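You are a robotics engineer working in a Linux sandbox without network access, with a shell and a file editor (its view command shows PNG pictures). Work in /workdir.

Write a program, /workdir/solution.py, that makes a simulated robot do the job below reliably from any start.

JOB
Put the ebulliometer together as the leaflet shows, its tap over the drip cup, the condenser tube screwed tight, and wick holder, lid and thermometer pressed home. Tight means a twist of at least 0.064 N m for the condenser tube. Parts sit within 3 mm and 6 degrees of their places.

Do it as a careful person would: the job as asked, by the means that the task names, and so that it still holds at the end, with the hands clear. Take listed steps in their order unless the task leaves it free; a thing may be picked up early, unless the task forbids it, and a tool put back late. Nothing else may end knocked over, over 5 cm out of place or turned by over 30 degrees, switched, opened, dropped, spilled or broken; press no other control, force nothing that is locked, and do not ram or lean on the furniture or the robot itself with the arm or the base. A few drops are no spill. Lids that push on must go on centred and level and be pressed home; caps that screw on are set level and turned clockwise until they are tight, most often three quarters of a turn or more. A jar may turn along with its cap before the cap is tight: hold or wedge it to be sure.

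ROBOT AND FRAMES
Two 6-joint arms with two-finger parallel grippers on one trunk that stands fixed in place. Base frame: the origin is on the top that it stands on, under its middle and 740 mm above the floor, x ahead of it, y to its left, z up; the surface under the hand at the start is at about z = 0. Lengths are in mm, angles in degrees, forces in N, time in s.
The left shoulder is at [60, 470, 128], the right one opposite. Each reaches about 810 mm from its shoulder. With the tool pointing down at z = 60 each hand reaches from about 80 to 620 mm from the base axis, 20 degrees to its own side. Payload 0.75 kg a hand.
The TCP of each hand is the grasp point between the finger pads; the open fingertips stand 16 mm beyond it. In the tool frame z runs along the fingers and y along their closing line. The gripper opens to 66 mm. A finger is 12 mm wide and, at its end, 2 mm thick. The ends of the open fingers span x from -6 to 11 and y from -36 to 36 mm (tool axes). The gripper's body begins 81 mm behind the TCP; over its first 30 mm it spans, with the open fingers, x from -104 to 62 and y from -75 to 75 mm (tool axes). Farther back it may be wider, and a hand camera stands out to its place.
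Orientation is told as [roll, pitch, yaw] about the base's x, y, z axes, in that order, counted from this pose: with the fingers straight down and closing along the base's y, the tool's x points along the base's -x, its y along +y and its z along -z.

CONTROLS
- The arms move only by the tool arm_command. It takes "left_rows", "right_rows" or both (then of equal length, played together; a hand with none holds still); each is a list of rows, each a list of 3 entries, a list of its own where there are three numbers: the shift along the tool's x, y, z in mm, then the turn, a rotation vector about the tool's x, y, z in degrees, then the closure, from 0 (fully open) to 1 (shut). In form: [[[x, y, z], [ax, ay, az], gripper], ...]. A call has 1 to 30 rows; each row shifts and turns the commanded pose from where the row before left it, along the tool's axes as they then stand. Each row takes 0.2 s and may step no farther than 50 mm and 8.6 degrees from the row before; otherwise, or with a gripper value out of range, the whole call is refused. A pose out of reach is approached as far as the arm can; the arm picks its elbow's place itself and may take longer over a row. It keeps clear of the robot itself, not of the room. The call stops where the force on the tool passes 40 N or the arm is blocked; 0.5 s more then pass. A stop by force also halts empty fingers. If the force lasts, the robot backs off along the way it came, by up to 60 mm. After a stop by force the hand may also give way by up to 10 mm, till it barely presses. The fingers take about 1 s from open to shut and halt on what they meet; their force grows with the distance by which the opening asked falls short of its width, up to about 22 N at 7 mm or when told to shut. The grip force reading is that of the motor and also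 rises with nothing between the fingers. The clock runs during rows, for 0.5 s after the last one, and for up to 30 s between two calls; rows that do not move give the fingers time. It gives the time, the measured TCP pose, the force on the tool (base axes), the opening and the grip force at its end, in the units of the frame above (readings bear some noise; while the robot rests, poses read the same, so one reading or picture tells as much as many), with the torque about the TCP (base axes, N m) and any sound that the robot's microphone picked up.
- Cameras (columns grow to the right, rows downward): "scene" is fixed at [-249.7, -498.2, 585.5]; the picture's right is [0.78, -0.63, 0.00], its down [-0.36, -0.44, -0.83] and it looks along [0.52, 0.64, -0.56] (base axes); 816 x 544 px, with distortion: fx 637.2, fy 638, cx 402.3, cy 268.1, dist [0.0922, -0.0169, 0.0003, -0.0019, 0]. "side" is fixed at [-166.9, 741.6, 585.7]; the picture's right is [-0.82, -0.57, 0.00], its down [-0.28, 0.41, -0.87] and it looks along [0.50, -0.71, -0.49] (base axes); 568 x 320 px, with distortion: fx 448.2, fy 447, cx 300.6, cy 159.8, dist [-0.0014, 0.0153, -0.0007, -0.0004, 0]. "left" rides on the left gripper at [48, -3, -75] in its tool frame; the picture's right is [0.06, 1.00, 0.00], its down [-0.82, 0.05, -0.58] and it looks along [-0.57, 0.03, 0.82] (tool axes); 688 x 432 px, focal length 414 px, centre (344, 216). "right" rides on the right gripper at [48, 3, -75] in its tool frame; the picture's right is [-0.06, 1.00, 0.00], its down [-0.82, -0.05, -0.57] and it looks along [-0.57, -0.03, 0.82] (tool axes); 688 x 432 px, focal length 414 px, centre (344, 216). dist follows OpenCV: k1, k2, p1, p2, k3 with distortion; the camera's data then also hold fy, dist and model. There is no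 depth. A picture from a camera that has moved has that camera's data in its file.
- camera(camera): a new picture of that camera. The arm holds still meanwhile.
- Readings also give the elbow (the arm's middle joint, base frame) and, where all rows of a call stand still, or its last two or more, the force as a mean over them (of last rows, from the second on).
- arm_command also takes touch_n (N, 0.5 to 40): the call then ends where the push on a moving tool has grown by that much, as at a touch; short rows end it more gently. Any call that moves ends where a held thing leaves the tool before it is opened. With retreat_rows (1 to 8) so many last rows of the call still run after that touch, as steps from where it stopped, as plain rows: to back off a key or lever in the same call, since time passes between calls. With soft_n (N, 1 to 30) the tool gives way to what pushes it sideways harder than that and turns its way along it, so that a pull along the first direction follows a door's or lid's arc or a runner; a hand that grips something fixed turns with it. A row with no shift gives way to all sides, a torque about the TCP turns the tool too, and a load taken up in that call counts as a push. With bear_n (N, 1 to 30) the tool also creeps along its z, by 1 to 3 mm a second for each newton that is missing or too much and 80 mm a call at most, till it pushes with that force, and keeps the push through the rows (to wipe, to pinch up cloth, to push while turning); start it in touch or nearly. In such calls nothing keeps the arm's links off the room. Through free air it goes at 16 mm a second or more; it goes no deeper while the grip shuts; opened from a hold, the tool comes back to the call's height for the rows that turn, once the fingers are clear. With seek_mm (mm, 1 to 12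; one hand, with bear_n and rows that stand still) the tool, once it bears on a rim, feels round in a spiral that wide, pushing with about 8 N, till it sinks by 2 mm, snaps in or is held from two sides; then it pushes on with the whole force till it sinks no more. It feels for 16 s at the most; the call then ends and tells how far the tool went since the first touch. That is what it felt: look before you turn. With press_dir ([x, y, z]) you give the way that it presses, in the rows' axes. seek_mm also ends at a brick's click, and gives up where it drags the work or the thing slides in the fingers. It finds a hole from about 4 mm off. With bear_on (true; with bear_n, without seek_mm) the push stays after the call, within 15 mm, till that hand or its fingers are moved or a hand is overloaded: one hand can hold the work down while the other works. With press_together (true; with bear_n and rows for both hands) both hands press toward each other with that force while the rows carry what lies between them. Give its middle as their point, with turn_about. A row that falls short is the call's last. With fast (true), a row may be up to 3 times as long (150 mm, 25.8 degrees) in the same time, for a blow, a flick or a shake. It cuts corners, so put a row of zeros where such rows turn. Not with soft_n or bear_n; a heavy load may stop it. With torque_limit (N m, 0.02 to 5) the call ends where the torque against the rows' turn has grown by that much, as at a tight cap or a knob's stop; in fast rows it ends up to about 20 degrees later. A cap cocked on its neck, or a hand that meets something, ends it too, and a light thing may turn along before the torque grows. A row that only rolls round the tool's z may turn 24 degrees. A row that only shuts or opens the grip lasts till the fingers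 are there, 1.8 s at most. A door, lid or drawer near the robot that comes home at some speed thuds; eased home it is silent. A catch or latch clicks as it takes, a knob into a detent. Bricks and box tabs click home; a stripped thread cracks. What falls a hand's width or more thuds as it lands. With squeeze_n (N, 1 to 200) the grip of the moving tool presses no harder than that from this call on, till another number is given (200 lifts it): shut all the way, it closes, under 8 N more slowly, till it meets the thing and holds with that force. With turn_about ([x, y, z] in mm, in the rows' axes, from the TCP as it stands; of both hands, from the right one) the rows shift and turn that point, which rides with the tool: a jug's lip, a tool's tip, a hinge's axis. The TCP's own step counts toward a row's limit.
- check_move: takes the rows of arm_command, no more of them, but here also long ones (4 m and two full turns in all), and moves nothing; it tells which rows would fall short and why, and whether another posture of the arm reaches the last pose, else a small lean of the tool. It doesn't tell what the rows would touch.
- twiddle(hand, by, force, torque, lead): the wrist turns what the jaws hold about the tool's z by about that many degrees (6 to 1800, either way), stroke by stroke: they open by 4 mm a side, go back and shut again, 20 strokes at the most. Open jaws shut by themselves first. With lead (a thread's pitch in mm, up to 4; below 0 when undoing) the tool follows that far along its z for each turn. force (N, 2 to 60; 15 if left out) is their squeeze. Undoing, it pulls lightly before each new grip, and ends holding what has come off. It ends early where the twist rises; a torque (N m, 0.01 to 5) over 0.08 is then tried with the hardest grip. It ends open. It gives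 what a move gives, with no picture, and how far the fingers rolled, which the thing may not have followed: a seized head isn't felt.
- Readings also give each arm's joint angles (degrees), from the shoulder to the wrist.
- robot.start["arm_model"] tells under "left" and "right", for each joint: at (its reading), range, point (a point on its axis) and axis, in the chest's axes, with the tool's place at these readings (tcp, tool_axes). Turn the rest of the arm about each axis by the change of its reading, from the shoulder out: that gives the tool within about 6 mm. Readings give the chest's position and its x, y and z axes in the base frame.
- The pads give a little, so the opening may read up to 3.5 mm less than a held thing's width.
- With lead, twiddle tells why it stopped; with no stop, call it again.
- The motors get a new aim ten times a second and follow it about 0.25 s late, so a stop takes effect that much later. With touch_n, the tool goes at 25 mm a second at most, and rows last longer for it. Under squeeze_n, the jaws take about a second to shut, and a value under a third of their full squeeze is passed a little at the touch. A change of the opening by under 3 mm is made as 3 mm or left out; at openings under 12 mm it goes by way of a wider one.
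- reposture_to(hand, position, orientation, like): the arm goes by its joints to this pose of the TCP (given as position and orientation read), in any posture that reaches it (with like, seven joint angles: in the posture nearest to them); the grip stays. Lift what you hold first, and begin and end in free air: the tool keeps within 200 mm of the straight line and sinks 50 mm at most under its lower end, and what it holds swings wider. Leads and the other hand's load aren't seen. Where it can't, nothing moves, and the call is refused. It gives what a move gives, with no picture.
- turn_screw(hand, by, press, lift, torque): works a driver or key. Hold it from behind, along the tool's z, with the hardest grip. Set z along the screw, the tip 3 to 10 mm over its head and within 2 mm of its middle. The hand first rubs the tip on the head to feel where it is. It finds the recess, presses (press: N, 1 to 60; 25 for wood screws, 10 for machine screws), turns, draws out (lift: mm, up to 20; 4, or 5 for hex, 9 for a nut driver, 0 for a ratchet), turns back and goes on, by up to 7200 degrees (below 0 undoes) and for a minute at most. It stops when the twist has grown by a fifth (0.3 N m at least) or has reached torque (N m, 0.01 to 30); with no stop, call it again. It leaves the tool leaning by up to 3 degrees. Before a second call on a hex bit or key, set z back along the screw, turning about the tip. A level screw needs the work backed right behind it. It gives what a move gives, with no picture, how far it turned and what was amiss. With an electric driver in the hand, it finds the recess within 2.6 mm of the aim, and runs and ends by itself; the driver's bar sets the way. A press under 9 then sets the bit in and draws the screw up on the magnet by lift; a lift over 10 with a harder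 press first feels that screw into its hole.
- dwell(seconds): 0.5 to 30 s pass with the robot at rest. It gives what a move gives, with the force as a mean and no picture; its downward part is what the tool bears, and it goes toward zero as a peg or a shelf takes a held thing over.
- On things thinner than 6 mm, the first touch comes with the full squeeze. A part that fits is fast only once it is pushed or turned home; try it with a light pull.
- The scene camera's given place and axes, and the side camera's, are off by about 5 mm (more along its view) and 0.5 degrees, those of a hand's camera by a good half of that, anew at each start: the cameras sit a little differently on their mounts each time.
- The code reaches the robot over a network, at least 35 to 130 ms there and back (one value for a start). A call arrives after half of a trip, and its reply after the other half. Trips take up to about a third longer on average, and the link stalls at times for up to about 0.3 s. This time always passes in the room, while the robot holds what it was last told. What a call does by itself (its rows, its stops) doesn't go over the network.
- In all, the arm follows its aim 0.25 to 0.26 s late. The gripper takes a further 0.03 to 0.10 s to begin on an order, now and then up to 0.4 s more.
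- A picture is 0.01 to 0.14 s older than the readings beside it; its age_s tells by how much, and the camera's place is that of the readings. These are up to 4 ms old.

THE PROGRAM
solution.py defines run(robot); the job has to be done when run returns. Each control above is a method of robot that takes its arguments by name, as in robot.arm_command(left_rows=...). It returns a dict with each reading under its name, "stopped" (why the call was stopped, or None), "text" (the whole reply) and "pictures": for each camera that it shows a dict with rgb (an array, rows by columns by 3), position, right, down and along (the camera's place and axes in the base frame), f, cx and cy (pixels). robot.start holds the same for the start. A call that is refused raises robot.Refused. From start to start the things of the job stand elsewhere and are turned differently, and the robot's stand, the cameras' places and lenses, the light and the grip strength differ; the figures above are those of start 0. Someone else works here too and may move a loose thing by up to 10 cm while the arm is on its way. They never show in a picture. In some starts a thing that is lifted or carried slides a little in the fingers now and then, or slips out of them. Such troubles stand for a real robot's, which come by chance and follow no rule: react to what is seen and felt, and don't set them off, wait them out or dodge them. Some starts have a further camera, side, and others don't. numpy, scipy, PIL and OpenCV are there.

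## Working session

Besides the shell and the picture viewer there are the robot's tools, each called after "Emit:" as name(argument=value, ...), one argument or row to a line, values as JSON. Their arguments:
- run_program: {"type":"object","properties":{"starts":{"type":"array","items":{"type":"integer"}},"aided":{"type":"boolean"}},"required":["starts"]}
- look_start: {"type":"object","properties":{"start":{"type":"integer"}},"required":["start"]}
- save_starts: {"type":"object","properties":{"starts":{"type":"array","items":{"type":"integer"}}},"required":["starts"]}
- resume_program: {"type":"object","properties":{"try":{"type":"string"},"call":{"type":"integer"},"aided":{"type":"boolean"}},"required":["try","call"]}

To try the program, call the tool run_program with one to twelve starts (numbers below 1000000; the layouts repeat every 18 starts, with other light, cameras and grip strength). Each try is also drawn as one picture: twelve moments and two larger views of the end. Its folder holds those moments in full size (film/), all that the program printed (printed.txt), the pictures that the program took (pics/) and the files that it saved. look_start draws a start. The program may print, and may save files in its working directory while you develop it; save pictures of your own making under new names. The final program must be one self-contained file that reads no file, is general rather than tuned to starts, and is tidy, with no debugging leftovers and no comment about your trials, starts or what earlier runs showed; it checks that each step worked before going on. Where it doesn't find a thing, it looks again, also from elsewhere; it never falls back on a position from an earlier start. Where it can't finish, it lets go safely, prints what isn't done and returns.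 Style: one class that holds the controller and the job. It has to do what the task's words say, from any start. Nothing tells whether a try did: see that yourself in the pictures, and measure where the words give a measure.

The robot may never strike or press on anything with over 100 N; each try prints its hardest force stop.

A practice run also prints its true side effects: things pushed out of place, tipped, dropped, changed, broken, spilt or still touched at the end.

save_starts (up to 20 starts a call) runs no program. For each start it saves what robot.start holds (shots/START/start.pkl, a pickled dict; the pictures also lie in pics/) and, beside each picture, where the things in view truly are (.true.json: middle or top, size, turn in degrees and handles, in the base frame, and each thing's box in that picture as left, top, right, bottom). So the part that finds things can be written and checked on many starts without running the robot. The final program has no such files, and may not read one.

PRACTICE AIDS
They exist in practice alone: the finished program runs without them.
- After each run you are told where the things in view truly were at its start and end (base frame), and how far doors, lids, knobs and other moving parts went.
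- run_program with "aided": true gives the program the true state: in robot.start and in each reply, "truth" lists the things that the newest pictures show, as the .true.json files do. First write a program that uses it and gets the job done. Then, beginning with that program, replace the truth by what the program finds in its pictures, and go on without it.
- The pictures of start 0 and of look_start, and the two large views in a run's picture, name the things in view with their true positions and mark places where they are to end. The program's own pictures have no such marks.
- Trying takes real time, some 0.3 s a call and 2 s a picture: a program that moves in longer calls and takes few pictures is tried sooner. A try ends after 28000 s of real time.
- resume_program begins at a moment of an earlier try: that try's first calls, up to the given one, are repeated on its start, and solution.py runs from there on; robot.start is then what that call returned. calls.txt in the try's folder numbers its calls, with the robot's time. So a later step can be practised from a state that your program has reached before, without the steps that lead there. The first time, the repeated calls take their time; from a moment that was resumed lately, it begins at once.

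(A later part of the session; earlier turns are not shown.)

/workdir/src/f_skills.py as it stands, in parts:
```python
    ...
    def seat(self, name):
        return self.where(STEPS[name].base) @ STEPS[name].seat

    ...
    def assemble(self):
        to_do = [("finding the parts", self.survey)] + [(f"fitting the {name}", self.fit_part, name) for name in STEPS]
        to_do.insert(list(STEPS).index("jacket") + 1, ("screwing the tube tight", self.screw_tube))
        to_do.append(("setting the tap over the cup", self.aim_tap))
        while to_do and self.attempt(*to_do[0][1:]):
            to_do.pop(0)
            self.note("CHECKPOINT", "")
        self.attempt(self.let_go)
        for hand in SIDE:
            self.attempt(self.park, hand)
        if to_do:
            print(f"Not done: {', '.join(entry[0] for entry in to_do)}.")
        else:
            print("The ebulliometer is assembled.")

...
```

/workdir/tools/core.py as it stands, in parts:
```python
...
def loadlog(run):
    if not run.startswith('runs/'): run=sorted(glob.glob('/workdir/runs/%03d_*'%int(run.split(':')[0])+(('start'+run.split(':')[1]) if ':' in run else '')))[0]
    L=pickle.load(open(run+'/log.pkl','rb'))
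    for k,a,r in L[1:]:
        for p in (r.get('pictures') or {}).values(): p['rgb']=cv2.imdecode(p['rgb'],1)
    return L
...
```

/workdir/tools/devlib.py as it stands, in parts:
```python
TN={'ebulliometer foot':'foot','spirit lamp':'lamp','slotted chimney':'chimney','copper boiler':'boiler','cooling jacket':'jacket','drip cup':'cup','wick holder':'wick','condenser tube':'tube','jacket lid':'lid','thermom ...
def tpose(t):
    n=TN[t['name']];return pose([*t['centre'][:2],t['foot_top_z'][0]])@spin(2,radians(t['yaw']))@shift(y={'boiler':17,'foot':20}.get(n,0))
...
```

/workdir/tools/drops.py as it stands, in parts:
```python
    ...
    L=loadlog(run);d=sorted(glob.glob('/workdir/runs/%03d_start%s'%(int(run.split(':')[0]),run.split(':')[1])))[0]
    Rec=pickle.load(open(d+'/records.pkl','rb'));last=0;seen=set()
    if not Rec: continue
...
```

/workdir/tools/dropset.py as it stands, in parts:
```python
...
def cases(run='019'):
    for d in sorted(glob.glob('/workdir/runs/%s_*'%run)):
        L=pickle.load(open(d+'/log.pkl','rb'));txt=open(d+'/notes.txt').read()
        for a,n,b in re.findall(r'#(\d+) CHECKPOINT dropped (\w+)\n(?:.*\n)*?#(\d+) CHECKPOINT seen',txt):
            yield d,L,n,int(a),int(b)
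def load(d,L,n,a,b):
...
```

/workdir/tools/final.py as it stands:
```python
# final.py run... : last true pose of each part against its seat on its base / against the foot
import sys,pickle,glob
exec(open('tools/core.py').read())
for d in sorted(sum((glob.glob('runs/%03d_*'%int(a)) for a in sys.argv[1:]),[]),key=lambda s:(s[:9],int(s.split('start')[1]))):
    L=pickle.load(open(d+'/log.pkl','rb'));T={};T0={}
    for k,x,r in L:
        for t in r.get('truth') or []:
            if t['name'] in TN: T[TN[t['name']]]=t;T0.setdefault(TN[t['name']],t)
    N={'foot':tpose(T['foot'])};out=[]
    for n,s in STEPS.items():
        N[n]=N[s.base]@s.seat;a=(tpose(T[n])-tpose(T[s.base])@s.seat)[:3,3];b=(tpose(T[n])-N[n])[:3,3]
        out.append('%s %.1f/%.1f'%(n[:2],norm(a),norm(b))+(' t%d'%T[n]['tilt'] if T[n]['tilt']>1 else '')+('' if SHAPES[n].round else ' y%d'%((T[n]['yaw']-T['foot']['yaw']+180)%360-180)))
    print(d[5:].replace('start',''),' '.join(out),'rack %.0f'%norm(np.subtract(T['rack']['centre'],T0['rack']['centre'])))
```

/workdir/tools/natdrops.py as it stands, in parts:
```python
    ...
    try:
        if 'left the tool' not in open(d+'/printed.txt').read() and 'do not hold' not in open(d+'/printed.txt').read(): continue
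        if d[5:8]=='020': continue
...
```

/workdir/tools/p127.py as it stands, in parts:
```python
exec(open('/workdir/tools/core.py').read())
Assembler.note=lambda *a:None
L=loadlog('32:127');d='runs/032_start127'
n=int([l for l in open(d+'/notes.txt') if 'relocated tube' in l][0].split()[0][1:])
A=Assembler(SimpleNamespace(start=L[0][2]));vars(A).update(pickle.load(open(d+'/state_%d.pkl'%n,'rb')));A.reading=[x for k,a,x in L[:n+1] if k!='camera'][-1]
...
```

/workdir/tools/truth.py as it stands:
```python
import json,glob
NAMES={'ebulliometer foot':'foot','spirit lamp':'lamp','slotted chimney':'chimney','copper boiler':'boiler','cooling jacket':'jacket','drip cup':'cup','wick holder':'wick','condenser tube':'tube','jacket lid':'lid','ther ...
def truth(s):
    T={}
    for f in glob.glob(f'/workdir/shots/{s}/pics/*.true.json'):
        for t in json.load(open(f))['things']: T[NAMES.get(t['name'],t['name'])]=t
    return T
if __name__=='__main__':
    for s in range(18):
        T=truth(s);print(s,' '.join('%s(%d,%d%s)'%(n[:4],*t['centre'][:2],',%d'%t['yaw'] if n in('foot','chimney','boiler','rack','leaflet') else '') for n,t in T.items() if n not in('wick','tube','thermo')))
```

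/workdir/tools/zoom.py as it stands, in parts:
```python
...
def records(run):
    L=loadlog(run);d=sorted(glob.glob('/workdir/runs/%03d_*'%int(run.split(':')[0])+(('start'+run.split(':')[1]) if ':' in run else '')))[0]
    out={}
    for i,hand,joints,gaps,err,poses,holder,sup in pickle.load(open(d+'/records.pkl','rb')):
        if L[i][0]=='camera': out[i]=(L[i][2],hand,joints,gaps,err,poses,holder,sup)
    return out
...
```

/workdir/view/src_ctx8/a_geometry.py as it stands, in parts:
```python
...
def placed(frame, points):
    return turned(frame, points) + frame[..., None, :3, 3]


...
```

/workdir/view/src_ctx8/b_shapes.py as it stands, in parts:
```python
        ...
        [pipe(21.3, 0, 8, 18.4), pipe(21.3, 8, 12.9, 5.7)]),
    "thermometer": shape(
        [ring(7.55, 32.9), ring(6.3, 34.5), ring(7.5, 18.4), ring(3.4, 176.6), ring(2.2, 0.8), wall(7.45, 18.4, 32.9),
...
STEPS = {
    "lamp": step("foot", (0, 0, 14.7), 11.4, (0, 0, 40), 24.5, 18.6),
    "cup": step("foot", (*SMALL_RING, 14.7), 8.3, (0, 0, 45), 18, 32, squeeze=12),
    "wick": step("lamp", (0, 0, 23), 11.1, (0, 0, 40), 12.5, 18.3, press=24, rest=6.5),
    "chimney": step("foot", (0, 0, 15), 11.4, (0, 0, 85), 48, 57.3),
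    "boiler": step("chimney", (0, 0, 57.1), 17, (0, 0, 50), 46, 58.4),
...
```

```bash
cd /workdir && sed -n 1,60p src/f_skills.py; grep -n "def inspect" -A48 src/f_skills.py; grep -n "def jostle" -A14 src/*.py; grep -n "def glide" -A22 src/e_motion.py; grep -n "def settle" -A22 src/e_motion.py;  grep -n "def step_to" -A25 src/e_motion.py; grep -n "YAW_LIMIT\|SLOT_PLAY" src/*.py | head
```

```text
    # ------------------------------------------------------------ watching a part

    def seat(self, name):
        return self.where(STEPS[name].base) @ STEPS[name].seat

    def misfit(self, name):
        """The twist of a part from its seat; a round part has no turn."""
        offset = inv(self.seat(name)) @ self.where(name)
        yaw = 0 if SHAPES[name].round else np.arctan2(offset[1, 0], offset[0, 0])
        return np.r_[offset[:3, 3], -offset[1, 2], offset[0, 2], yaw]

    def misfit_slopes(self, name):
        base = STEPS[name].base
        return self.slopes(name) - adjoint(inv(self.where(name)) @ self.where(base)) @ self.slopes(base)

    def doubt(self, slopes):
        """The uncertainty of a twist as one length."""
        return np.sqrt(np.diag(slopes @ self.cov @ slopes.T) @ [1, 1, 0.4, 8 ** 2, 8 ** 2, 15 ** 2])

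    def look_at(self, hand, name, used):
        """Takes the picture that tells most about a part and its seat. It keeps off the places already
        used, and well off those from which the part did not show."""
        point = placed(self.seat(name), np.array([[0, 0, max(self.misfit(name)[2], 0) + 12]]))[0]
        options = [joints for joints in self.lookouts(hand, point, (14, 27, 42), (170, 220, 290, 380))
                   if all(norm(joints - other) > apart for other, apart in used)]
        before, slopes, doubts = self.belief(), self.misfit_slopes(name), []
        for joints in options:
            view = SimpleNamespace(**vars(self.open_view[hand]))
            view.joints = {hand: joints, OTHER[hand]: self.joints(OTHER[hand])}
            view.gaps = self.gaps()
            self.drift(view.joints)
            self.foresee(view, STEPS[name].base)
            self.foresee(view, name)
            doubts.append(self.doubt(slopes) * (1 + 0.03 * norm(joints - self.joints(hand))))
            self.restore(before)
        for index in np.argsort(doubts)[:4]:
            if self.route(hand, options[index]):
                self.travel(hand, options[index])
                fit = self.look(hand)[name]
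                used.append((options[index], 0.35 if fit and fit.support > GOOD_SUPPORT else 0.7))
                return

    def inspect(self, hand, name, enough, least=1):
        """Looks at a part from the side till its offset from its seat is known; tells if it is."""
        used = []
        for count in range(4):
            if count >= least and self.doubt(self.misfit_slopes(name)) < enough:
                return True
            self.look_at(hand, name, used)
        return self.doubt(self.misfit_slopes(name)) < enough + 0.5

    # ------------------------------------------------------------ planning a grip

    def effort(self, hand, tools, gap, ignore=()):
        """A price for tool poses that grows near obstacles and the joints' limits."""
        joints = self.joints_for(hand, tools)
        margin = np.degrees(joint_margin(joints))
        prices = np.full(margin.shape, np.inf)
        reached = margin > 1.5
44:    def inspect(self, hand, name, enough, least=1):
45-        """Looks at a part from the side till its offset from its seat is known; tells if it is."""
46-        used = []
47-        for count in range(4):
48-            if count >= least and self.doubt(self.misfit_slopes(name)) < enough:
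49-                return True
50-            self.look_at(hand, name, used)
51-        return self.doubt(self.misfit_slopes(name)) < enough + 0.5
52-
53-    # ------------------------------------------------------------ planning a grip
54-
55-    def effort(self, hand, tools, gap, ignore=()):
56-        """A price for tool poses that grows near obstacles and the joints' limits."""
57-        joints = self.joints_for(hand, tools)
58-        margin = np.degrees(joint_margin(joints))
59-        prices = np.full(margin.shape, np.inf)
60-        reached = margin > 1.5
61-        if reached.any():
62-            balls = arm_balls(self.frames(hand, joints[reached]), gap)
63-            room = self.room(hand, balls, ignore, PARKED)
64-            crowding = (np.exp(-room.clip(0) / (1 + 0.3 * balls[..., 3])) * balls[..., 3] / 4).sum(-1)
65-            prices[reached] = np.where(room.min(-1) > -1, crowding + 6 * np.exp(-margin[reached] / 9), np.inf)
66-        return prices
67-
68-    def access(self, hand, tools, gap, ignore=()):
69-        """The price of reaching each tool pose, and the shift of the tool from which it is best reached."""
70-        prices = np.array([sum(self.effort(hand, tools @ pose(share * way), gap, ignore) for share in (0.5, 1)) / 2
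71-                           for way in WAYS_IN])
72-        for blind in self.blind:
73-            offsets = inv(blind) @ tools
74-            prices += 8 * ((norm(offsets[..., :3, 3], axis=-1) < 20) & (offsets[..., 2, 2] > 0.8))
75-        return self.effort(hand, tools, gap, ignore) + prices.min(0), WAYS_IN[prices.argmin(0)]
76-
77-    def plan(self, name, start, goal, arrival, any_turn):
78-        """The hand and grip that take a part best from one pose to another, and its turn there."""
79-        gap, best = open_gap(name), SimpleNamespace(price=np.inf)
80-        leans = LEANS if is_upright(start) else HEADINGS
81-        shares = (1, 0.65) if name in SLENDER and not is_upright(start) else [1]  # of the usual height of the grip
82-        leans, shares = (grid.reshape(-1, 1) for grid in np.meshgrid(leans, shares))
83-        holds = grips(shares * STEPS[name].tips, leans, HEADINGS)
84-        fingertips = np.array([(x, y * gap / 2, 16) for x in (-2, 8) for y in (-1, 1)])
85-        lowest = placed(start @ holds, fingertips)[..., 2].min(-1)
86-        holds = inv(start) @ shift(z=(1.5 - lowest).clip(0, 6)) @ start @ holds
87-        for hand in SIDE:
88-            taking, ways = self.access(hand, start @ holds, gap)
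89-            taking += self.effort(hand, shift(z=LIFT) @ start @ holds, gap, [name])
90-            taking += 0.8 * leans ** 2 + 3 * (shares < 1)
91-            leaving = self.access(hand, goal @ holds, gap, [name])[0]
92-            leaving += self.effort(hand, goal @ arrival @ holds, gap, [name])
src/d_estimate.py:143:    def jostle(self, scale=1.0):
src/d_estimate.py-144-        """Allows for the play that the fitted parts have in their seats."""
src/d_estimate.py-145-        for name, (across, yaw) in PLAY.items():
src/d_estimate.py-146-            if name in self.built:
src/d_estimate.py-147-                self.unsettle(self.stack(name), spread(scale * across, 0, 0, scale * yaw))
src/d_estimate.py-148-
src/d_estimate.py-149-    def drift(self, joints):
src/d_estimate.py-150-        """The part of an arm's error that belongs to its posture fades as the arm moves."""
src/d_estimate.py-151-        for hand in SIDE:
src/d_estimate.py-152-            keep = np.exp(-norm(joints[hand] - self.posture[hand]) / 0.8)
src/d_estimate.py-153-            index = SLOTS[hand].start + np.arange(12, 18)
src/d_estimate.py-154-            self.error[hand][12:18] *= keep
src/d_estimate.py-155-            self.cov[index] *= keep
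src/d_estimate.py-156-            self.cov[:, index] *= keep
src/d_estimate.py-157-            self.cov[index, index] += (1 - keep ** 2) * ARM_DOUBT[12:18] ** 2
95:    def glide(self, hand, tool, pace=15.0):
96-        """Moves the tool along a straight line."""
97-        self.check_short(hand, tool)
98-        start = self.tool(hand)
99-        change = untwist(inv(start) @ tool)
100-        count = int(max(norm(change[:3]) / pace, norm(change[3:]) / radians(5))) + 1
101-        path = self.joints_for(hand, start @ twist(np.linspace(0, 1, count + 1)[:, None] * change))
102-        if np.isnan(path).any():
103-            raise RuntimeError("the way leads out of reach")
104-        heading = np.sign(path[1] - path[0]) * JOINT_PLAY
105-        path[1:] += (heading - self.lead[hand]) * (abs(path[-1] - path[0]) / radians(0.3)).clip(0, 1)
106-        stopped = self.play(hand, path, rest=1)
107-        self.reset_lead(hand, path[0])
108-        return stopped
109-
110-    def route(self, hand, goal, detours=0):
111-        """Joint waypoints that lead to the goal with room to spare, or None. So many random
112-        postures near each end are tried as well."""
113-        nodes = [self.joints(hand), goal]
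114-        shares = np.linspace(0, 1, 17)[:, None]
115-        if self.clearance(hand, nodes[0] + shares * (goal - nodes[0])).min() > 40:
116-            return [goal]
117-        for end in nodes[:2]:
84:    def settle(self, hand, tool, point, across, up, tries):
85-        """Steps toward a pose of the tool till this point of it is close enough, across and in height."""
86-        for _ in range(tries):
87-            miss = (placed(self.tool(hand), point[None]) - placed(tool, point[None]))[0]
88-            turn = norm(untwist(inv(tool) @ self.tool(hand))[3:])
89-            if norm(miss[:2]) < across and abs(miss[2]) < up and turn < radians(0.6):
90-                return
91-            goal = self.joints_for(hand, tool)
92-            if np.isnan(goal).any() or self.step_to(hand, goal, pace=15):
93-                return
94-
95-    def glide(self, hand, tool, pace=15.0):
96-        """Moves the tool along a straight line."""
97-        self.check_short(hand, tool)
98-        start = self.tool(hand)
99-        change = untwist(inv(start) @ tool)
100-        count = int(max(norm(change[:3]) / pace, norm(change[3:]) / radians(5))) + 1
101-        path = self.joints_for(hand, start @ twist(np.linspace(0, 1, count + 1)[:, None] * change))
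102-        if np.isnan(path).any():
103-            raise RuntimeError("the way leads out of reach")
104-        heading = np.sign(path[1] - path[0]) * JOINT_PLAY
105-        path[1:] += (heading - self.lead[hand]) * (abs(path[-1] - path[0]) / radians(0.3)).clip(0, 1)
106-        stopped = self.play(hand, path, rest=1)
77:    def step_to(self, hand, goal, **options):
78-        """One move toward the joints of the goal, with the play of each joint taken up."""
79-        change = goal - self.joints(hand)
80-        self.check_short(hand, self.frames(hand, goal)[2] if np.isfinite(goal).all() else None)
81-        taken_up = (np.sign(change) * JOINT_PLAY - self.lead[hand]) * (abs(change) / radians(0.1)).clip(0, 1) ** 2
82-        return self.move(hand, change + taken_up, **options)
83-
84-    def settle(self, hand, tool, point, across, up, tries):
85-        """Steps toward a pose of the tool till this point of it is close enough, across and in height."""
86-        for _ in range(tries):
87-            miss = (placed(self.tool(hand), point[None]) - placed(tool, point[None]))[0]
88-            turn = norm(untwist(inv(tool) @ self.tool(hand))[3:])
89-            if norm(miss[:2]) < across and abs(miss[2]) < up and turn < radians(0.6):
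90-                return
91-            goal = self.joints_for(hand, tool)
92-            if np.isnan(goal).any() or self.step_to(hand, goal, pace=15):
93-                return
94-
95-    def glide(self, hand, tool, pace=15.0):
96-        """Moves the tool along a straight line."""
97-        self.check_short(hand, tool)
98-        start = self.tool(hand)
99-        change = untwist(inv(start) @ tool)
100-        count = int(max(norm(change[:3]) / pace, norm(change[3:]) / radians(5))) + 1
101-        path = self.joints_for(hand, start @ twist(np.linspace(0, 1, count + 1)[:, None] * change))
102-        if np.isnan(path).any():
src/d_estimate.py:34:SLOT_PLAY, YAW_LIMIT = radians(7), radians(3.5)  # of the tap in the chimney's slot, and over the cup
src/f_skills.py:490:        self.align(plan.hand, (SLOT_PLAY, 0, 0, 0))
src/f_skills.py:506:        if abs(self.boiler_offset()[1]) > YAW_LIMIT:
src/f_skills.py:512:        if abs(self.boiler_offset()[1]) > YAW_LIMIT:
```

```bash
cd /workdir && ls runs/*/log.pkl | sed 's/_start.*//' | uniq -c | tr '\n' ' '; echo; timeout 500 python3 tools/final.py 21 22 23 2>&1 | cut -c1-200
```

```text
      1 runs/003       2 runs/004       2 runs/005       1 runs/006       1 runs/007       1 runs/008       1 runs/009       1 runs/010       1 runs/011       1 runs/012       1 runs/013       1 runs/014       1 runs/015       4 runs/016      12 runs/017      12 runs/018       8 runs/019      10 runs/020      12 runs/021      12 runs/022      12 runs/023       4 runs/025       8 runs/029       4 runs/030       6 runs/031       8 runs/032 
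021_51 la 1.0/1.0 cu 1.4/1.4 wi 0.0/1.0 ch 2.2/2.2 y0 bo 1.4/1.0 y0 tu 0.4/1.0 ja 1.0/2.0 li 0.3/2.0 th 1.1/2.0 rack 3
021_52 la 1.0/1.0 cu 0.3/0.3 wi 0.0/1.0 ch 0.7/0.7 y0 bo 1.5/1.2 y1 tu 0.7/1.2 ja 1.0/2.0 li 0.3/2.0 th 1.0/1.0 rack 1
021_53 la 0.5/0.5 cu 0.4/0.4 wi 0.0/0.5 ch 0.7/0.7 y-1 bo 1.1/1.4 y0 tu 0.8/1.8 ja 0.3/1.8 li 0.3/1.8 th 1.0/1.7 rack 0
021_54 la 1.6/1.6 cu 0.5/0.5 wi 0.0/1.6 ch 0.3/0.3 y0 bo 0.5/0.7 y0 tu 0.7/1.4 ja 1.0/0.4 li 0.3/0.5 th 0.7/1.3 rack 0
021_55 la 1.4/1.4 cu 1.9/1.9 wi 0.0/1.4 ch 1.4/1.4 y-3 bo 0.8/0.8 y0 tu 1.0/0.9 ja 1.4/0.7 li 0.3/0.8 th 0.5/0.8 rack 1
021_56 la 1.6/1.6 cu 1.9/1.9 wi 0.0/1.6 ch 1.2/1.2 y0 bo 1.0/1.1 y0 tu 0.7/0.8 ja 0.3/0.7 li 0.3/0.8 th 0.9/0.5 rack 2
021_57 la 2.0/2.0 cu 0.7/0.7 wi 0.0/2.0 ch 1.9/1.9 y-2 bo 1.4/0.6 y-1 tu 0.5/0.8 ja 1.4/1.6 li 0.3/1.6 th 0.5/0.3 rack 1
021_58 la 1.9/1.9 cu 1.3/1.3 wi 0.0/1.9 ch 0.9/0.9 y-3 bo 2.3/2.3 y-1 tu 0.6/1.7 ja 1.0/2.4 li 0.3/2.4 th 0.5/2.2 rack 1
021_59 la 1.2/1.2 cu 2.0/2.0 wi 0.0/1.2 ch 2.0/2.0 y1 bo 1.3/1.0 y0 tu 0.6/0.6 ja 1.0/1.5 li 0.3/1.5 th 0.6/0.8 rack 0
021_60 la 1.7/1.7 cu 0.9/0.9 wi 1.0/0.8 ch 0.9/0.9 y-1 bo 0.7/1.6 y0 tu 1.1/1.8 ja 1.0/2.8 li 0.3/2.8 th 1.5/2.7 rack 1
021_61 la 0.9/0.9 cu 1.9/1.9 wi 0.0/0.9 ch 1.6/1.6 y1 bo 1.1/1.4 y2 tu 0.9/0.9 ja 1.4/2.2 li 0.3/2.2 th 0.5/1.1 rack 0
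021_62 la 0.8/0.8 cu 0.8/0.8 wi 0.0/0.8 ch 0.7/0.7 y-3 bo 1.4/2.1 y-2 tu 0.5/2.4 ja 1.4/1.0 li 0.3/1.0 th 311.7/311.0 rack 2
022_62 la 0.8/0.8 cu 1.0/1.0 wi 0.0/0.8 ch 0.5/0.5 y0 bo 1.4/1.2 y1 tu 0.9/1.5 ja 1.0/0.5 li 0.3/0.6 th 0.6/0.9 rack 3
022_63 la 0.9/0.9 cu 1.7/1.7 wi 0.0/0.9 ch 1.9/1.9 y1 bo 0.2/2.0 y0 tu 0.7/2.1 ja 0.3/2.1 li 0.3/2.1 th 0.6/2.0 rack 4
022_64 la 1.9/1.9 cu 1.3/1.3 wi 0.0/1.9 ch 1.9/1.9 y-1 bo 1.3/0.7 y1 tu 0.9/0.9 ja 1.0/0.2 li 0.3/0.4 th 1.0/0.7 rack 0
022_65 la 2.3/2.3 cu 1.0/1.0 wi 0.0/2.3 ch 1.0/1.0 y4 bo 1.7/1.1 y-1 tu 0.7/0.4 ja 0.3/0.3 li 0.3/0.4 th 0.9/2.0 rack 5
022_66 la 234.9/234.9 cu 225.8/225.8 wi 223.2/202.0 ch 335.0/335.0 y-161 bo 164.9/381.5 y161 tu 567.7/286.9 ja 390.2/282.4 li 276.6/373.1 th 599.1/367.9 rack 0
022_67 la 0.9/0.9 cu 0.4/0.4 wi 0.0/0.9 ch 1.9/1.9 y4 bo 1.3/1.3 y-3 tu 0.7/1.9 ja 0.3/1.9 li 0.3/1.9 th 0.9/0.6 rack 2
022_68 la 2.1/2.1 cu 1.1/1.1 wi 0.0/2.1 ch 0.7/0.7 y0 bo 0.3/0.4 y-1 tu 0.5/0.9 ja 0.3/0.8 li 0.3/0.9 th 0.6/1.0 rack 1
022_69 la 1.0/1.0 cu 0.3/0.3 wi 0.0/1.0 ch 0.0/0.0 y1 bo 0.7/0.7 y1 tu 0.5/1.0 ja 0.3/1.0 li 0.3/1.0 th 0.6/1.0 rack 1
022_70 la 1.7/1.7 cu 1.6/1.6 wi 0.0/1.7 ch 0.4/0.4 y-3 bo 1.5/1.6 y1 tu 0.9/2.0 ja 1.0/2.5 li 0.3/2.5 th 1.0/1.4 rack 1
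022_75 la 1.7/1.7 cu 0.5/0.5 wi 0.0/1.7 ch 0.7/0.7 y2 bo 1.7/1.0 y-1 tu 0.5/0.8 ja 0.3/0.7 li 0.3/0.8 th 0.5/1.1 rack 2
022_76 la 1.1/1.1 cu 1.3/1.3 wi 0.0/1.1 ch 1.1/1.1 y-1 bo 0.9/1.0 y0 tu 0.7/1.1 ja 1.0/2.0 li 0.3/2.0 th 1.1/1.4 rack 1
022_77 la 1.9/1.9 cu 2.0/2.0 wi 0.0/1.9 ch 0.8/0.8 y-4 bo 1.0/0.5 y0 tu 0.7/0.7 ja 1.4/0.9 li 0.3/0.9 th 0.7/0.6 rack 1
023_66 la 0.5/0.5 cu 1.7/1.7 wi 1.0/1.3 ch 0.5/0.5 y-1 bo 1.4/1.4 y0 tu 0.6/1.0 ja 1.0/1.0 li 0.3/1.0 th 0.5/1.7 rack 0
023_78 la 1.5/1.5 cu 0.9/0.9 wi 0.0/1.5 ch 0.7/0.7 y-3 bo 1.4/1.7 y-2 tu 0.8/1.2 ja 1.0/2.2 li 0.3/2.2 th 0.5/2.4 rack 4
023_79 la 1.5/1.5 cu 1.3/1.3 wi 0.0/1.5 ch 1.5/1.5 y-1 bo 1.2/0.3 y1 tu 0.9/1.2 ja 1.0/0.9 li 0.3/0.9 th 1.4/1.2 rack 1
023_80 la 2.2/2.2 cu 1.0/1.0 wi 0.0/2.2 ch 0.5/0.5 y-3 bo 0.6/0.8 y0 tu 0.5/0.6 ja 0.3/0.5 li 0.3/0.6 th 0.8/0.6 rack 2
023_81 la 1.9/1.9 cu 0.7/0.7 wi 0.0/1.9 ch 0.9/0.9 y0 bo 1.7/2.4 y-1 tu 0.5/2.1 ja 0.3/2.1 li 0.3/2.1 th 0.6/2.4 rack 0
023_82 la 1.8/1.8 cu 1.3/1.3 wi 0.0/1.8 ch 1.4/1.4 y-2 bo 1.5/0.4 y0 tu 1.0/0.9 ja 1.0/1.2 li 0.3/1.3 th 0.7/0.7 rack 1
023_83 la 1.4/1.4 cu 2.0/2.0 wi 0.0/1.4 ch 0.1/0.1 y0 bo 0.6/0.6 y-1 tu 0.9/0.4 ja 1.0/0.7 li 0.3/0.8 th 0.8/0.3 rack 1
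023_84 la 1.5/1.5 cu 2.1/2.1 wi 0.0/1.5 ch 1.3/1.3 y-3 bo 0.5/1.4 y-1 tu 0.4/1.3 ja 0.3/1.3 li 0.3/1.3 th 0.5/1.2 rack 0
023_85 la 1.2/1.2 cu 0.9/0.9 wi 0.0/1.2 ch 1.2/1.2 y-1 bo 1.1/0.2 y0 tu 0.6/0.7 ja 1.0/1.6 li 0.3/1.6 th 1.2/1.2 rack 1
023_86 la 1.1/1.1 cu 1.3/1.3 wi 0.0/1.1 ch 1.3/1.3 y-1 bo 2.1/2.1 y1 tu 0.7/1.8 ja 1.0/2.8 li 0.3/2.8 th 1.5/0.6 rack 4
023_87 la 2.3/2.3 cu 1.4/1.4 wi 0.0/2.3 ch 1.4/1.4 y1 bo 1.4/2.0 y0 tu 0.4/2.0 ja 1.0/2.2 li 0.3/2.3 th 1.1/3.0 rack 2
023_89 la 1.1/1.1 cu 1.3/1.3 wi 0.0/1.1 ch 0.3/0.3 y-4 bo 2.2/2.1 y-1 tu 0.4/1.9 ja 1.4/1.8 li 0.3/1.8 th 1.1/2.9 rack 4
```

```bash
cd /workdir && cat tools/core.py; cat > tools/centre.py <<'E'
# centre.py batch... : true boiler offset from the foot's ring over the late steps, and the estimate at the end
import sys,pickle,glob,re
exec(open('tools/core.py').read())
for d in sorted(sum((glob.glob('runs/%03d_*'%int(a)) for a in sys.argv[1:]),[]),key=lambda s:(s[:9],int(s.split('start')[1]))):
    if 'assembled' not in open(d+'/printed.txt').read(): continue
    L=pickle.load(open(d+'/log.pkl','rb'));T={};H=[]
    for k,x,r in L:
        for t in r.get('truth') or []:
            if t['name'] in TN: T[TN[t['name']]]=t
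        H.append(dict(T))
    cps=[int(m.group(1)) for m in re.finditer(r'#(\d+) CHECKPOINT',open(d+'/notes.txt').read())]
    def off(T,names=('boiler','tube')):
        F=tpose(T['foot']);B=tpose(T['boiler']);o=[]
        for n in names:
            P=tpose(T[n])[:3,3]-(B[:3,:3]@STEPS[n].seat[:3,3] if n!='boiler' else 0)
            o.append(placed(inv(F),P[None])[0,:2])
        return np.mean(o,0)
    rec=pickle.load(open(d+'/records.pkl','rb'))[-1][5]
    est=(inv(rec['foot'])@rec['boiler'])[:2,3];end=off(H[-1],('boiler','tube','thermometer'))
    print(d[5:].replace('start',''),' '.join('%.1f'%norm(off(H[min(c,len(H)-1)])) for c in cps[-4:]),'| true',np.round(end,1),'%.1f'%norm(end),'est',np.round(est,1),'%.1f'%norm(est),'err %.1f'%norm(est-end))
E
timeout 550 python3 tools/centre.py 21 22 23 29 32; grep CHECKPOINT runs/032_start129/notes.txt | cut -c1-140
```

```text
import sys,pickle,time,glob;sys.path.insert(0,'/workdir/tools')
from truth import truth,NAMES
exec(compile(''.join(open(f).read() for f in sorted(glob.glob('/workdir/src/[a-y]_*.py'))),'/workdir/view/built.py','exec'))
open('/workdir/view/built.py','w').write(''.join(open(f).read() for f in sorted(glob.glob('/workdir/src/[a-y]_*.py'))))
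np.set_printoptions(precision=2,suppress=True,linewidth=200)
exec(open('/workdir/tools/devlib.py').read())
def loadlog(run):
    if not run.startswith('runs/'): run=sorted(glob.glob('/workdir/runs/%03d_*'%int(run.split(':')[0])+(('start'+run.split(':')[1]) if ':' in run else '')))[0]
    L=pickle.load(open(run+'/log.pkl','rb'))
    for k,a,r in L[1:]:
        for p in (r.get('pictures') or {}).values(): p['rgb']=cv2.imdecode(p['rgb'],1)
    return L
class End(BaseException): pass
class Replay:
    Refused=type('Refused',(Exception,),{})
    def __init__(s,L,stop=None): s.L=L;s.start=L[0][2];s.i=0;s.stop=stop or len(L)-1;s.truth={}
    def __getattr__(s,k):
        def call(**a):
            if s.i>=s.stop: raise End
            s.i+=1;kk,aa,r=s.L[s.i]
            if kk!=k: print('DIVERGED at',s.i,k,kk);raise End
            for t in r.get('truth') or []:
                if t['name'] in TN: s.truth[TN[t['name']]]=t
            return r
        return call
def survey_views(L,n=18):
    A=Assembler(SimpleNamespace(start=L[0][2]));V=[];T={}
    for k,a,r in L[1:]:
        if k=='camera':
            V.append(A.add_view(r['pictures'][a['camera']],a['camera']));T.update({TN[t['name']]:tpose(t) for t in r.get('truth') or [] if t['name'] in TN})
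            if len(V)==n: break
        elif 'left_position' in r: A.reading=r
    return A,V,T
021_51 1.0 1.0 1.0 1.0 | true [1.3 0. ] 1.3 est [1.  0.4] 1.1 err 0.5
021_52 1.0 1.0 1.0 1.0 | true [-0.7 -0.5] 0.8 est [-0.7 -1. ] 1.2 err 0.5
021_53 1.6 1.6 1.6 1.6 | true [-1.4 -0.7] 1.6 est [-1.6 -0.9] 1.8 err 0.2
021_54 1.2 1.0 1.0 1.0 | true [-1.1  0.3] 1.1 est [-0.9  0.2] 0.9 err 0.2
021_55 0.7 0.8 0.7 0.7 | true [ 0.5 -0.3] 0.6 est [ 0.3 -0.5] 0.6 err 0.3
021_56 3.3 3.3 3.3 0.9 | true [0.2 0.7] 0.7 est [-0.5  1.6] 1.6 err 1.1
021_57 0.6 0.6 0.6 0.6 | true [-0.   0.5] 0.5 est [0.7 0.3] 0.7 err 0.7
021_58 1.6 1.6 2.0 2.0 | true [ 1.6 -1.2] 2.0 est [ 0.9 -0.4] 1.0 err 1.1
021_59 0.7 0.7 0.7 0.7 | true [0.7 0.2] 0.7 est [-0.1  0.1] 0.1 err 0.8
021_60 1.8 1.6 1.6 1.6 | true [-0.8 -1.8] 2.0 est [-0.4 -1.7] 1.8 err 0.4
021_61 1.0 1.2 1.0 1.0 | true [ 1.  -0.4] 1.1 est [1.1 0.3] 1.1 err 0.7
022_62 1.4 1.4 1.4 1.2 | true [ 1.  -0.6] 1.1 est [-0.1 -0. ] 0.1 err 1.2
022_63 1.1 1.1 1.0 2.0 | true [ 1.8 -0.8] 2.0 est [1.5 0.1] 1.5 err 1.0
022_64 1.5 1.5 1.5 0.5 | true [-0.5 -0.4] 0.6 est [0.2 0.6] 0.6 err 1.2
022_65 1.5 1.5 1.8 0.8 | true [ 0.1 -1.1] 1.1 est [-0.6 -1.1] 1.3 err 0.7
022_67 0.5 0.5 0.5 1.3 | true [0.7 0.8] 1.0 est [0.6 0.6] 0.9 err 0.2
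022_68 1.1 1.1 1.2 0.6 | true [ 0.6 -0. ] 0.6 est [-0. -0.] 0.0 err 0.6
022_69 2.2 2.2 2.2 0.9 | true [ 0.9 -0. ] 0.9 est [ 0.6 -1.1] 1.2 err 1.1
022_70 0.6 0.6 1.1 1.7 | true [-0.7 -1.5] 1.6 est [-0.9 -1.3] 1.6 err 0.2
022_75 2.1 1.6 1.6 0.8 | true [ 0.9 -0. ] 0.9 est [ 1.  -0.2] 1.0 err 0.2
022_76 1.8 2.3 2.3 0.9 | true [1. 0.] 1.0 est [0.4 0.8] 0.9 err 1.0
022_77 1.4 1.0 1.6 0.5 | true [-0.1 -0.4] 0.5 est [-1.   0.1] 1.0 err 1.0
023_66 1.2 1.2 1.2 1.2 | true [-0.7 -1.1] 1.3 est [-0.2 -0.2] 0.3 err 1.0
023_78 1.7 1.7 1.5 1.5 | true [ 0.6 -1.4] 1.6 est [ 1.1 -1.8] 2.1 err 0.6
023_79 1.0 1.0 0.6 0.6 | true [-0.4 -0.6] 0.7 est [-0.  -0.1] 0.1 err 0.6
023_80 0.7 0.7 0.7 0.7 | true [-0.3  0.5] 0.6 est [-0.4  0.7] 0.8 err 0.3
023_81 2.3 1.8 2.3 2.3 | true [ 1.7 -1.4] 2.2 est [ 1.7 -0.9] 1.9 err 0.5
023_82 0.9 0.9 0.5 0.5 | true [-0.4 -0.4] 0.5 est [ 0.2 -0.7] 0.7 err 0.7
023_83 0.4 0.4 0.4 0.4 | true [-0.2 -0. ] 0.2 est [-0.4 -0.6] 0.8 err 0.6
023_84 0.6 0.8 1.3 1.3 | true [ 1.2 -0.3] 1.2 est [1.3 0.6] 1.5 err 0.9
023_85 0.2 0.4 0.4 0.4 | true [0.6 0. ] 0.6 est [ 0.5 -0.2] 0.5 err 0.3
023_86 1.9 1.9 1.9 1.9 | true [ 0.5 -1.4] 1.5 est [ 0.3 -1.8] 1.8 err 0.4
023_87 2.0 2.0 2.0 2.0 | true [2.3 0. ] 2.3 est [1.2 1. ] 1.5 err 1.6
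023_89 1.6 1.6 2.1 2.1 | true [-1. -2.] 2.2 est [-0.8 -1.6] 1.8 err 0.5
029_115 1.0 1.8 1.8 1.8 | true [-1.7 -1. ] 2.0 est [-1.1 -0.2] 1.2 err 1.0
029_117 1.2 2.2 3.2 3.2 | true [ 2.8 -0.4] 2.8 est [ 2.6 -0.1] 2.6 err 0.4
029_122 1.2 1.2 2.1 2.1 | true [-0.7 -2. ] 2.1 est [-0.5 -1.6] 1.6 err 0.5
029_125 1.5 1.5 1.5 1.5 | true [ 1.2 -0.7] 1.4 est [ 0.9 -1.1] 1.4 err 0.5
032_128 1.4 1.4 1.4 1.4 | true [-0.1  1.6] 1.6 est [-1.1  1.9] 2.2 err 1.0
032_129 0.7 0.7 0.7 0.7 | true [ 0.1 -0.4] 0.5 est [ 0.7 -0.9] 1.2 err 0.7
032_131 1.7 1.7 2.4 2.4 | true [ 1.4 -1.6] 2.1 est [ 0.6 -1.2] 1.4 err 0.9
032_133 0.5 0.5 0.5 0.5 | true [ 0.4 -0.4] 0.6 est [0.4 0.1] 0.4 err 0.5
#52 CHECKPOINT survey
#52 CHECKPOINT ['foot']
#87 CHECKPOINT relocated lamp
#139 CHECKPOINT ['foot', 'lamp']
#263 CHECKPOINT relocated cup
#310 CHECKPOINT ['foot', 'lamp', 'cup']
#355 CHECKPOINT ['foot', 'lamp', 'cup', 'wick']
#382 CHECKPOINT relocated chimney
#457 CHECKPOINT ['foot', 'lamp', 'cup', 'wick', 'chimney']
#505 CHECKPOINT ['foot', 'lamp', 'cup', 'wick', 'chimney', 'boiler']
#551 CHECKPOINT ['foot', 'lamp', 'cup', 'wick', 'chimney', 'boiler', 'tube']
#615 CHECKPOINT ['foot', 'lamp', 'cup', 'wick', 'chimney', 'boiler', 'tube']
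#670 CHECKPOINT relocated jacket
#744 CHECKPOINT ['foot', 'lamp', 'cup', 'wick', 'chimney', 'boiler', 'tube', 'jacket']
#790 CHECKPOINT ['foot', 'lamp', 'cup', 'wick', 'chimney', 'boiler', 'tube', 'jacket', 'lid']
#837 CHECKPOINT ['foot', 'lamp', 'cup', 'wick', 'chimney', 'boiler', 'tube', 'jacket', 'lid', 'thermometer']
#842 CHECKPOINT ['foot', 'lamp', 'cup', 'wick', 'chimney', 'boiler', 'tube', 'jacket', 'lid', 'thermometer']
```

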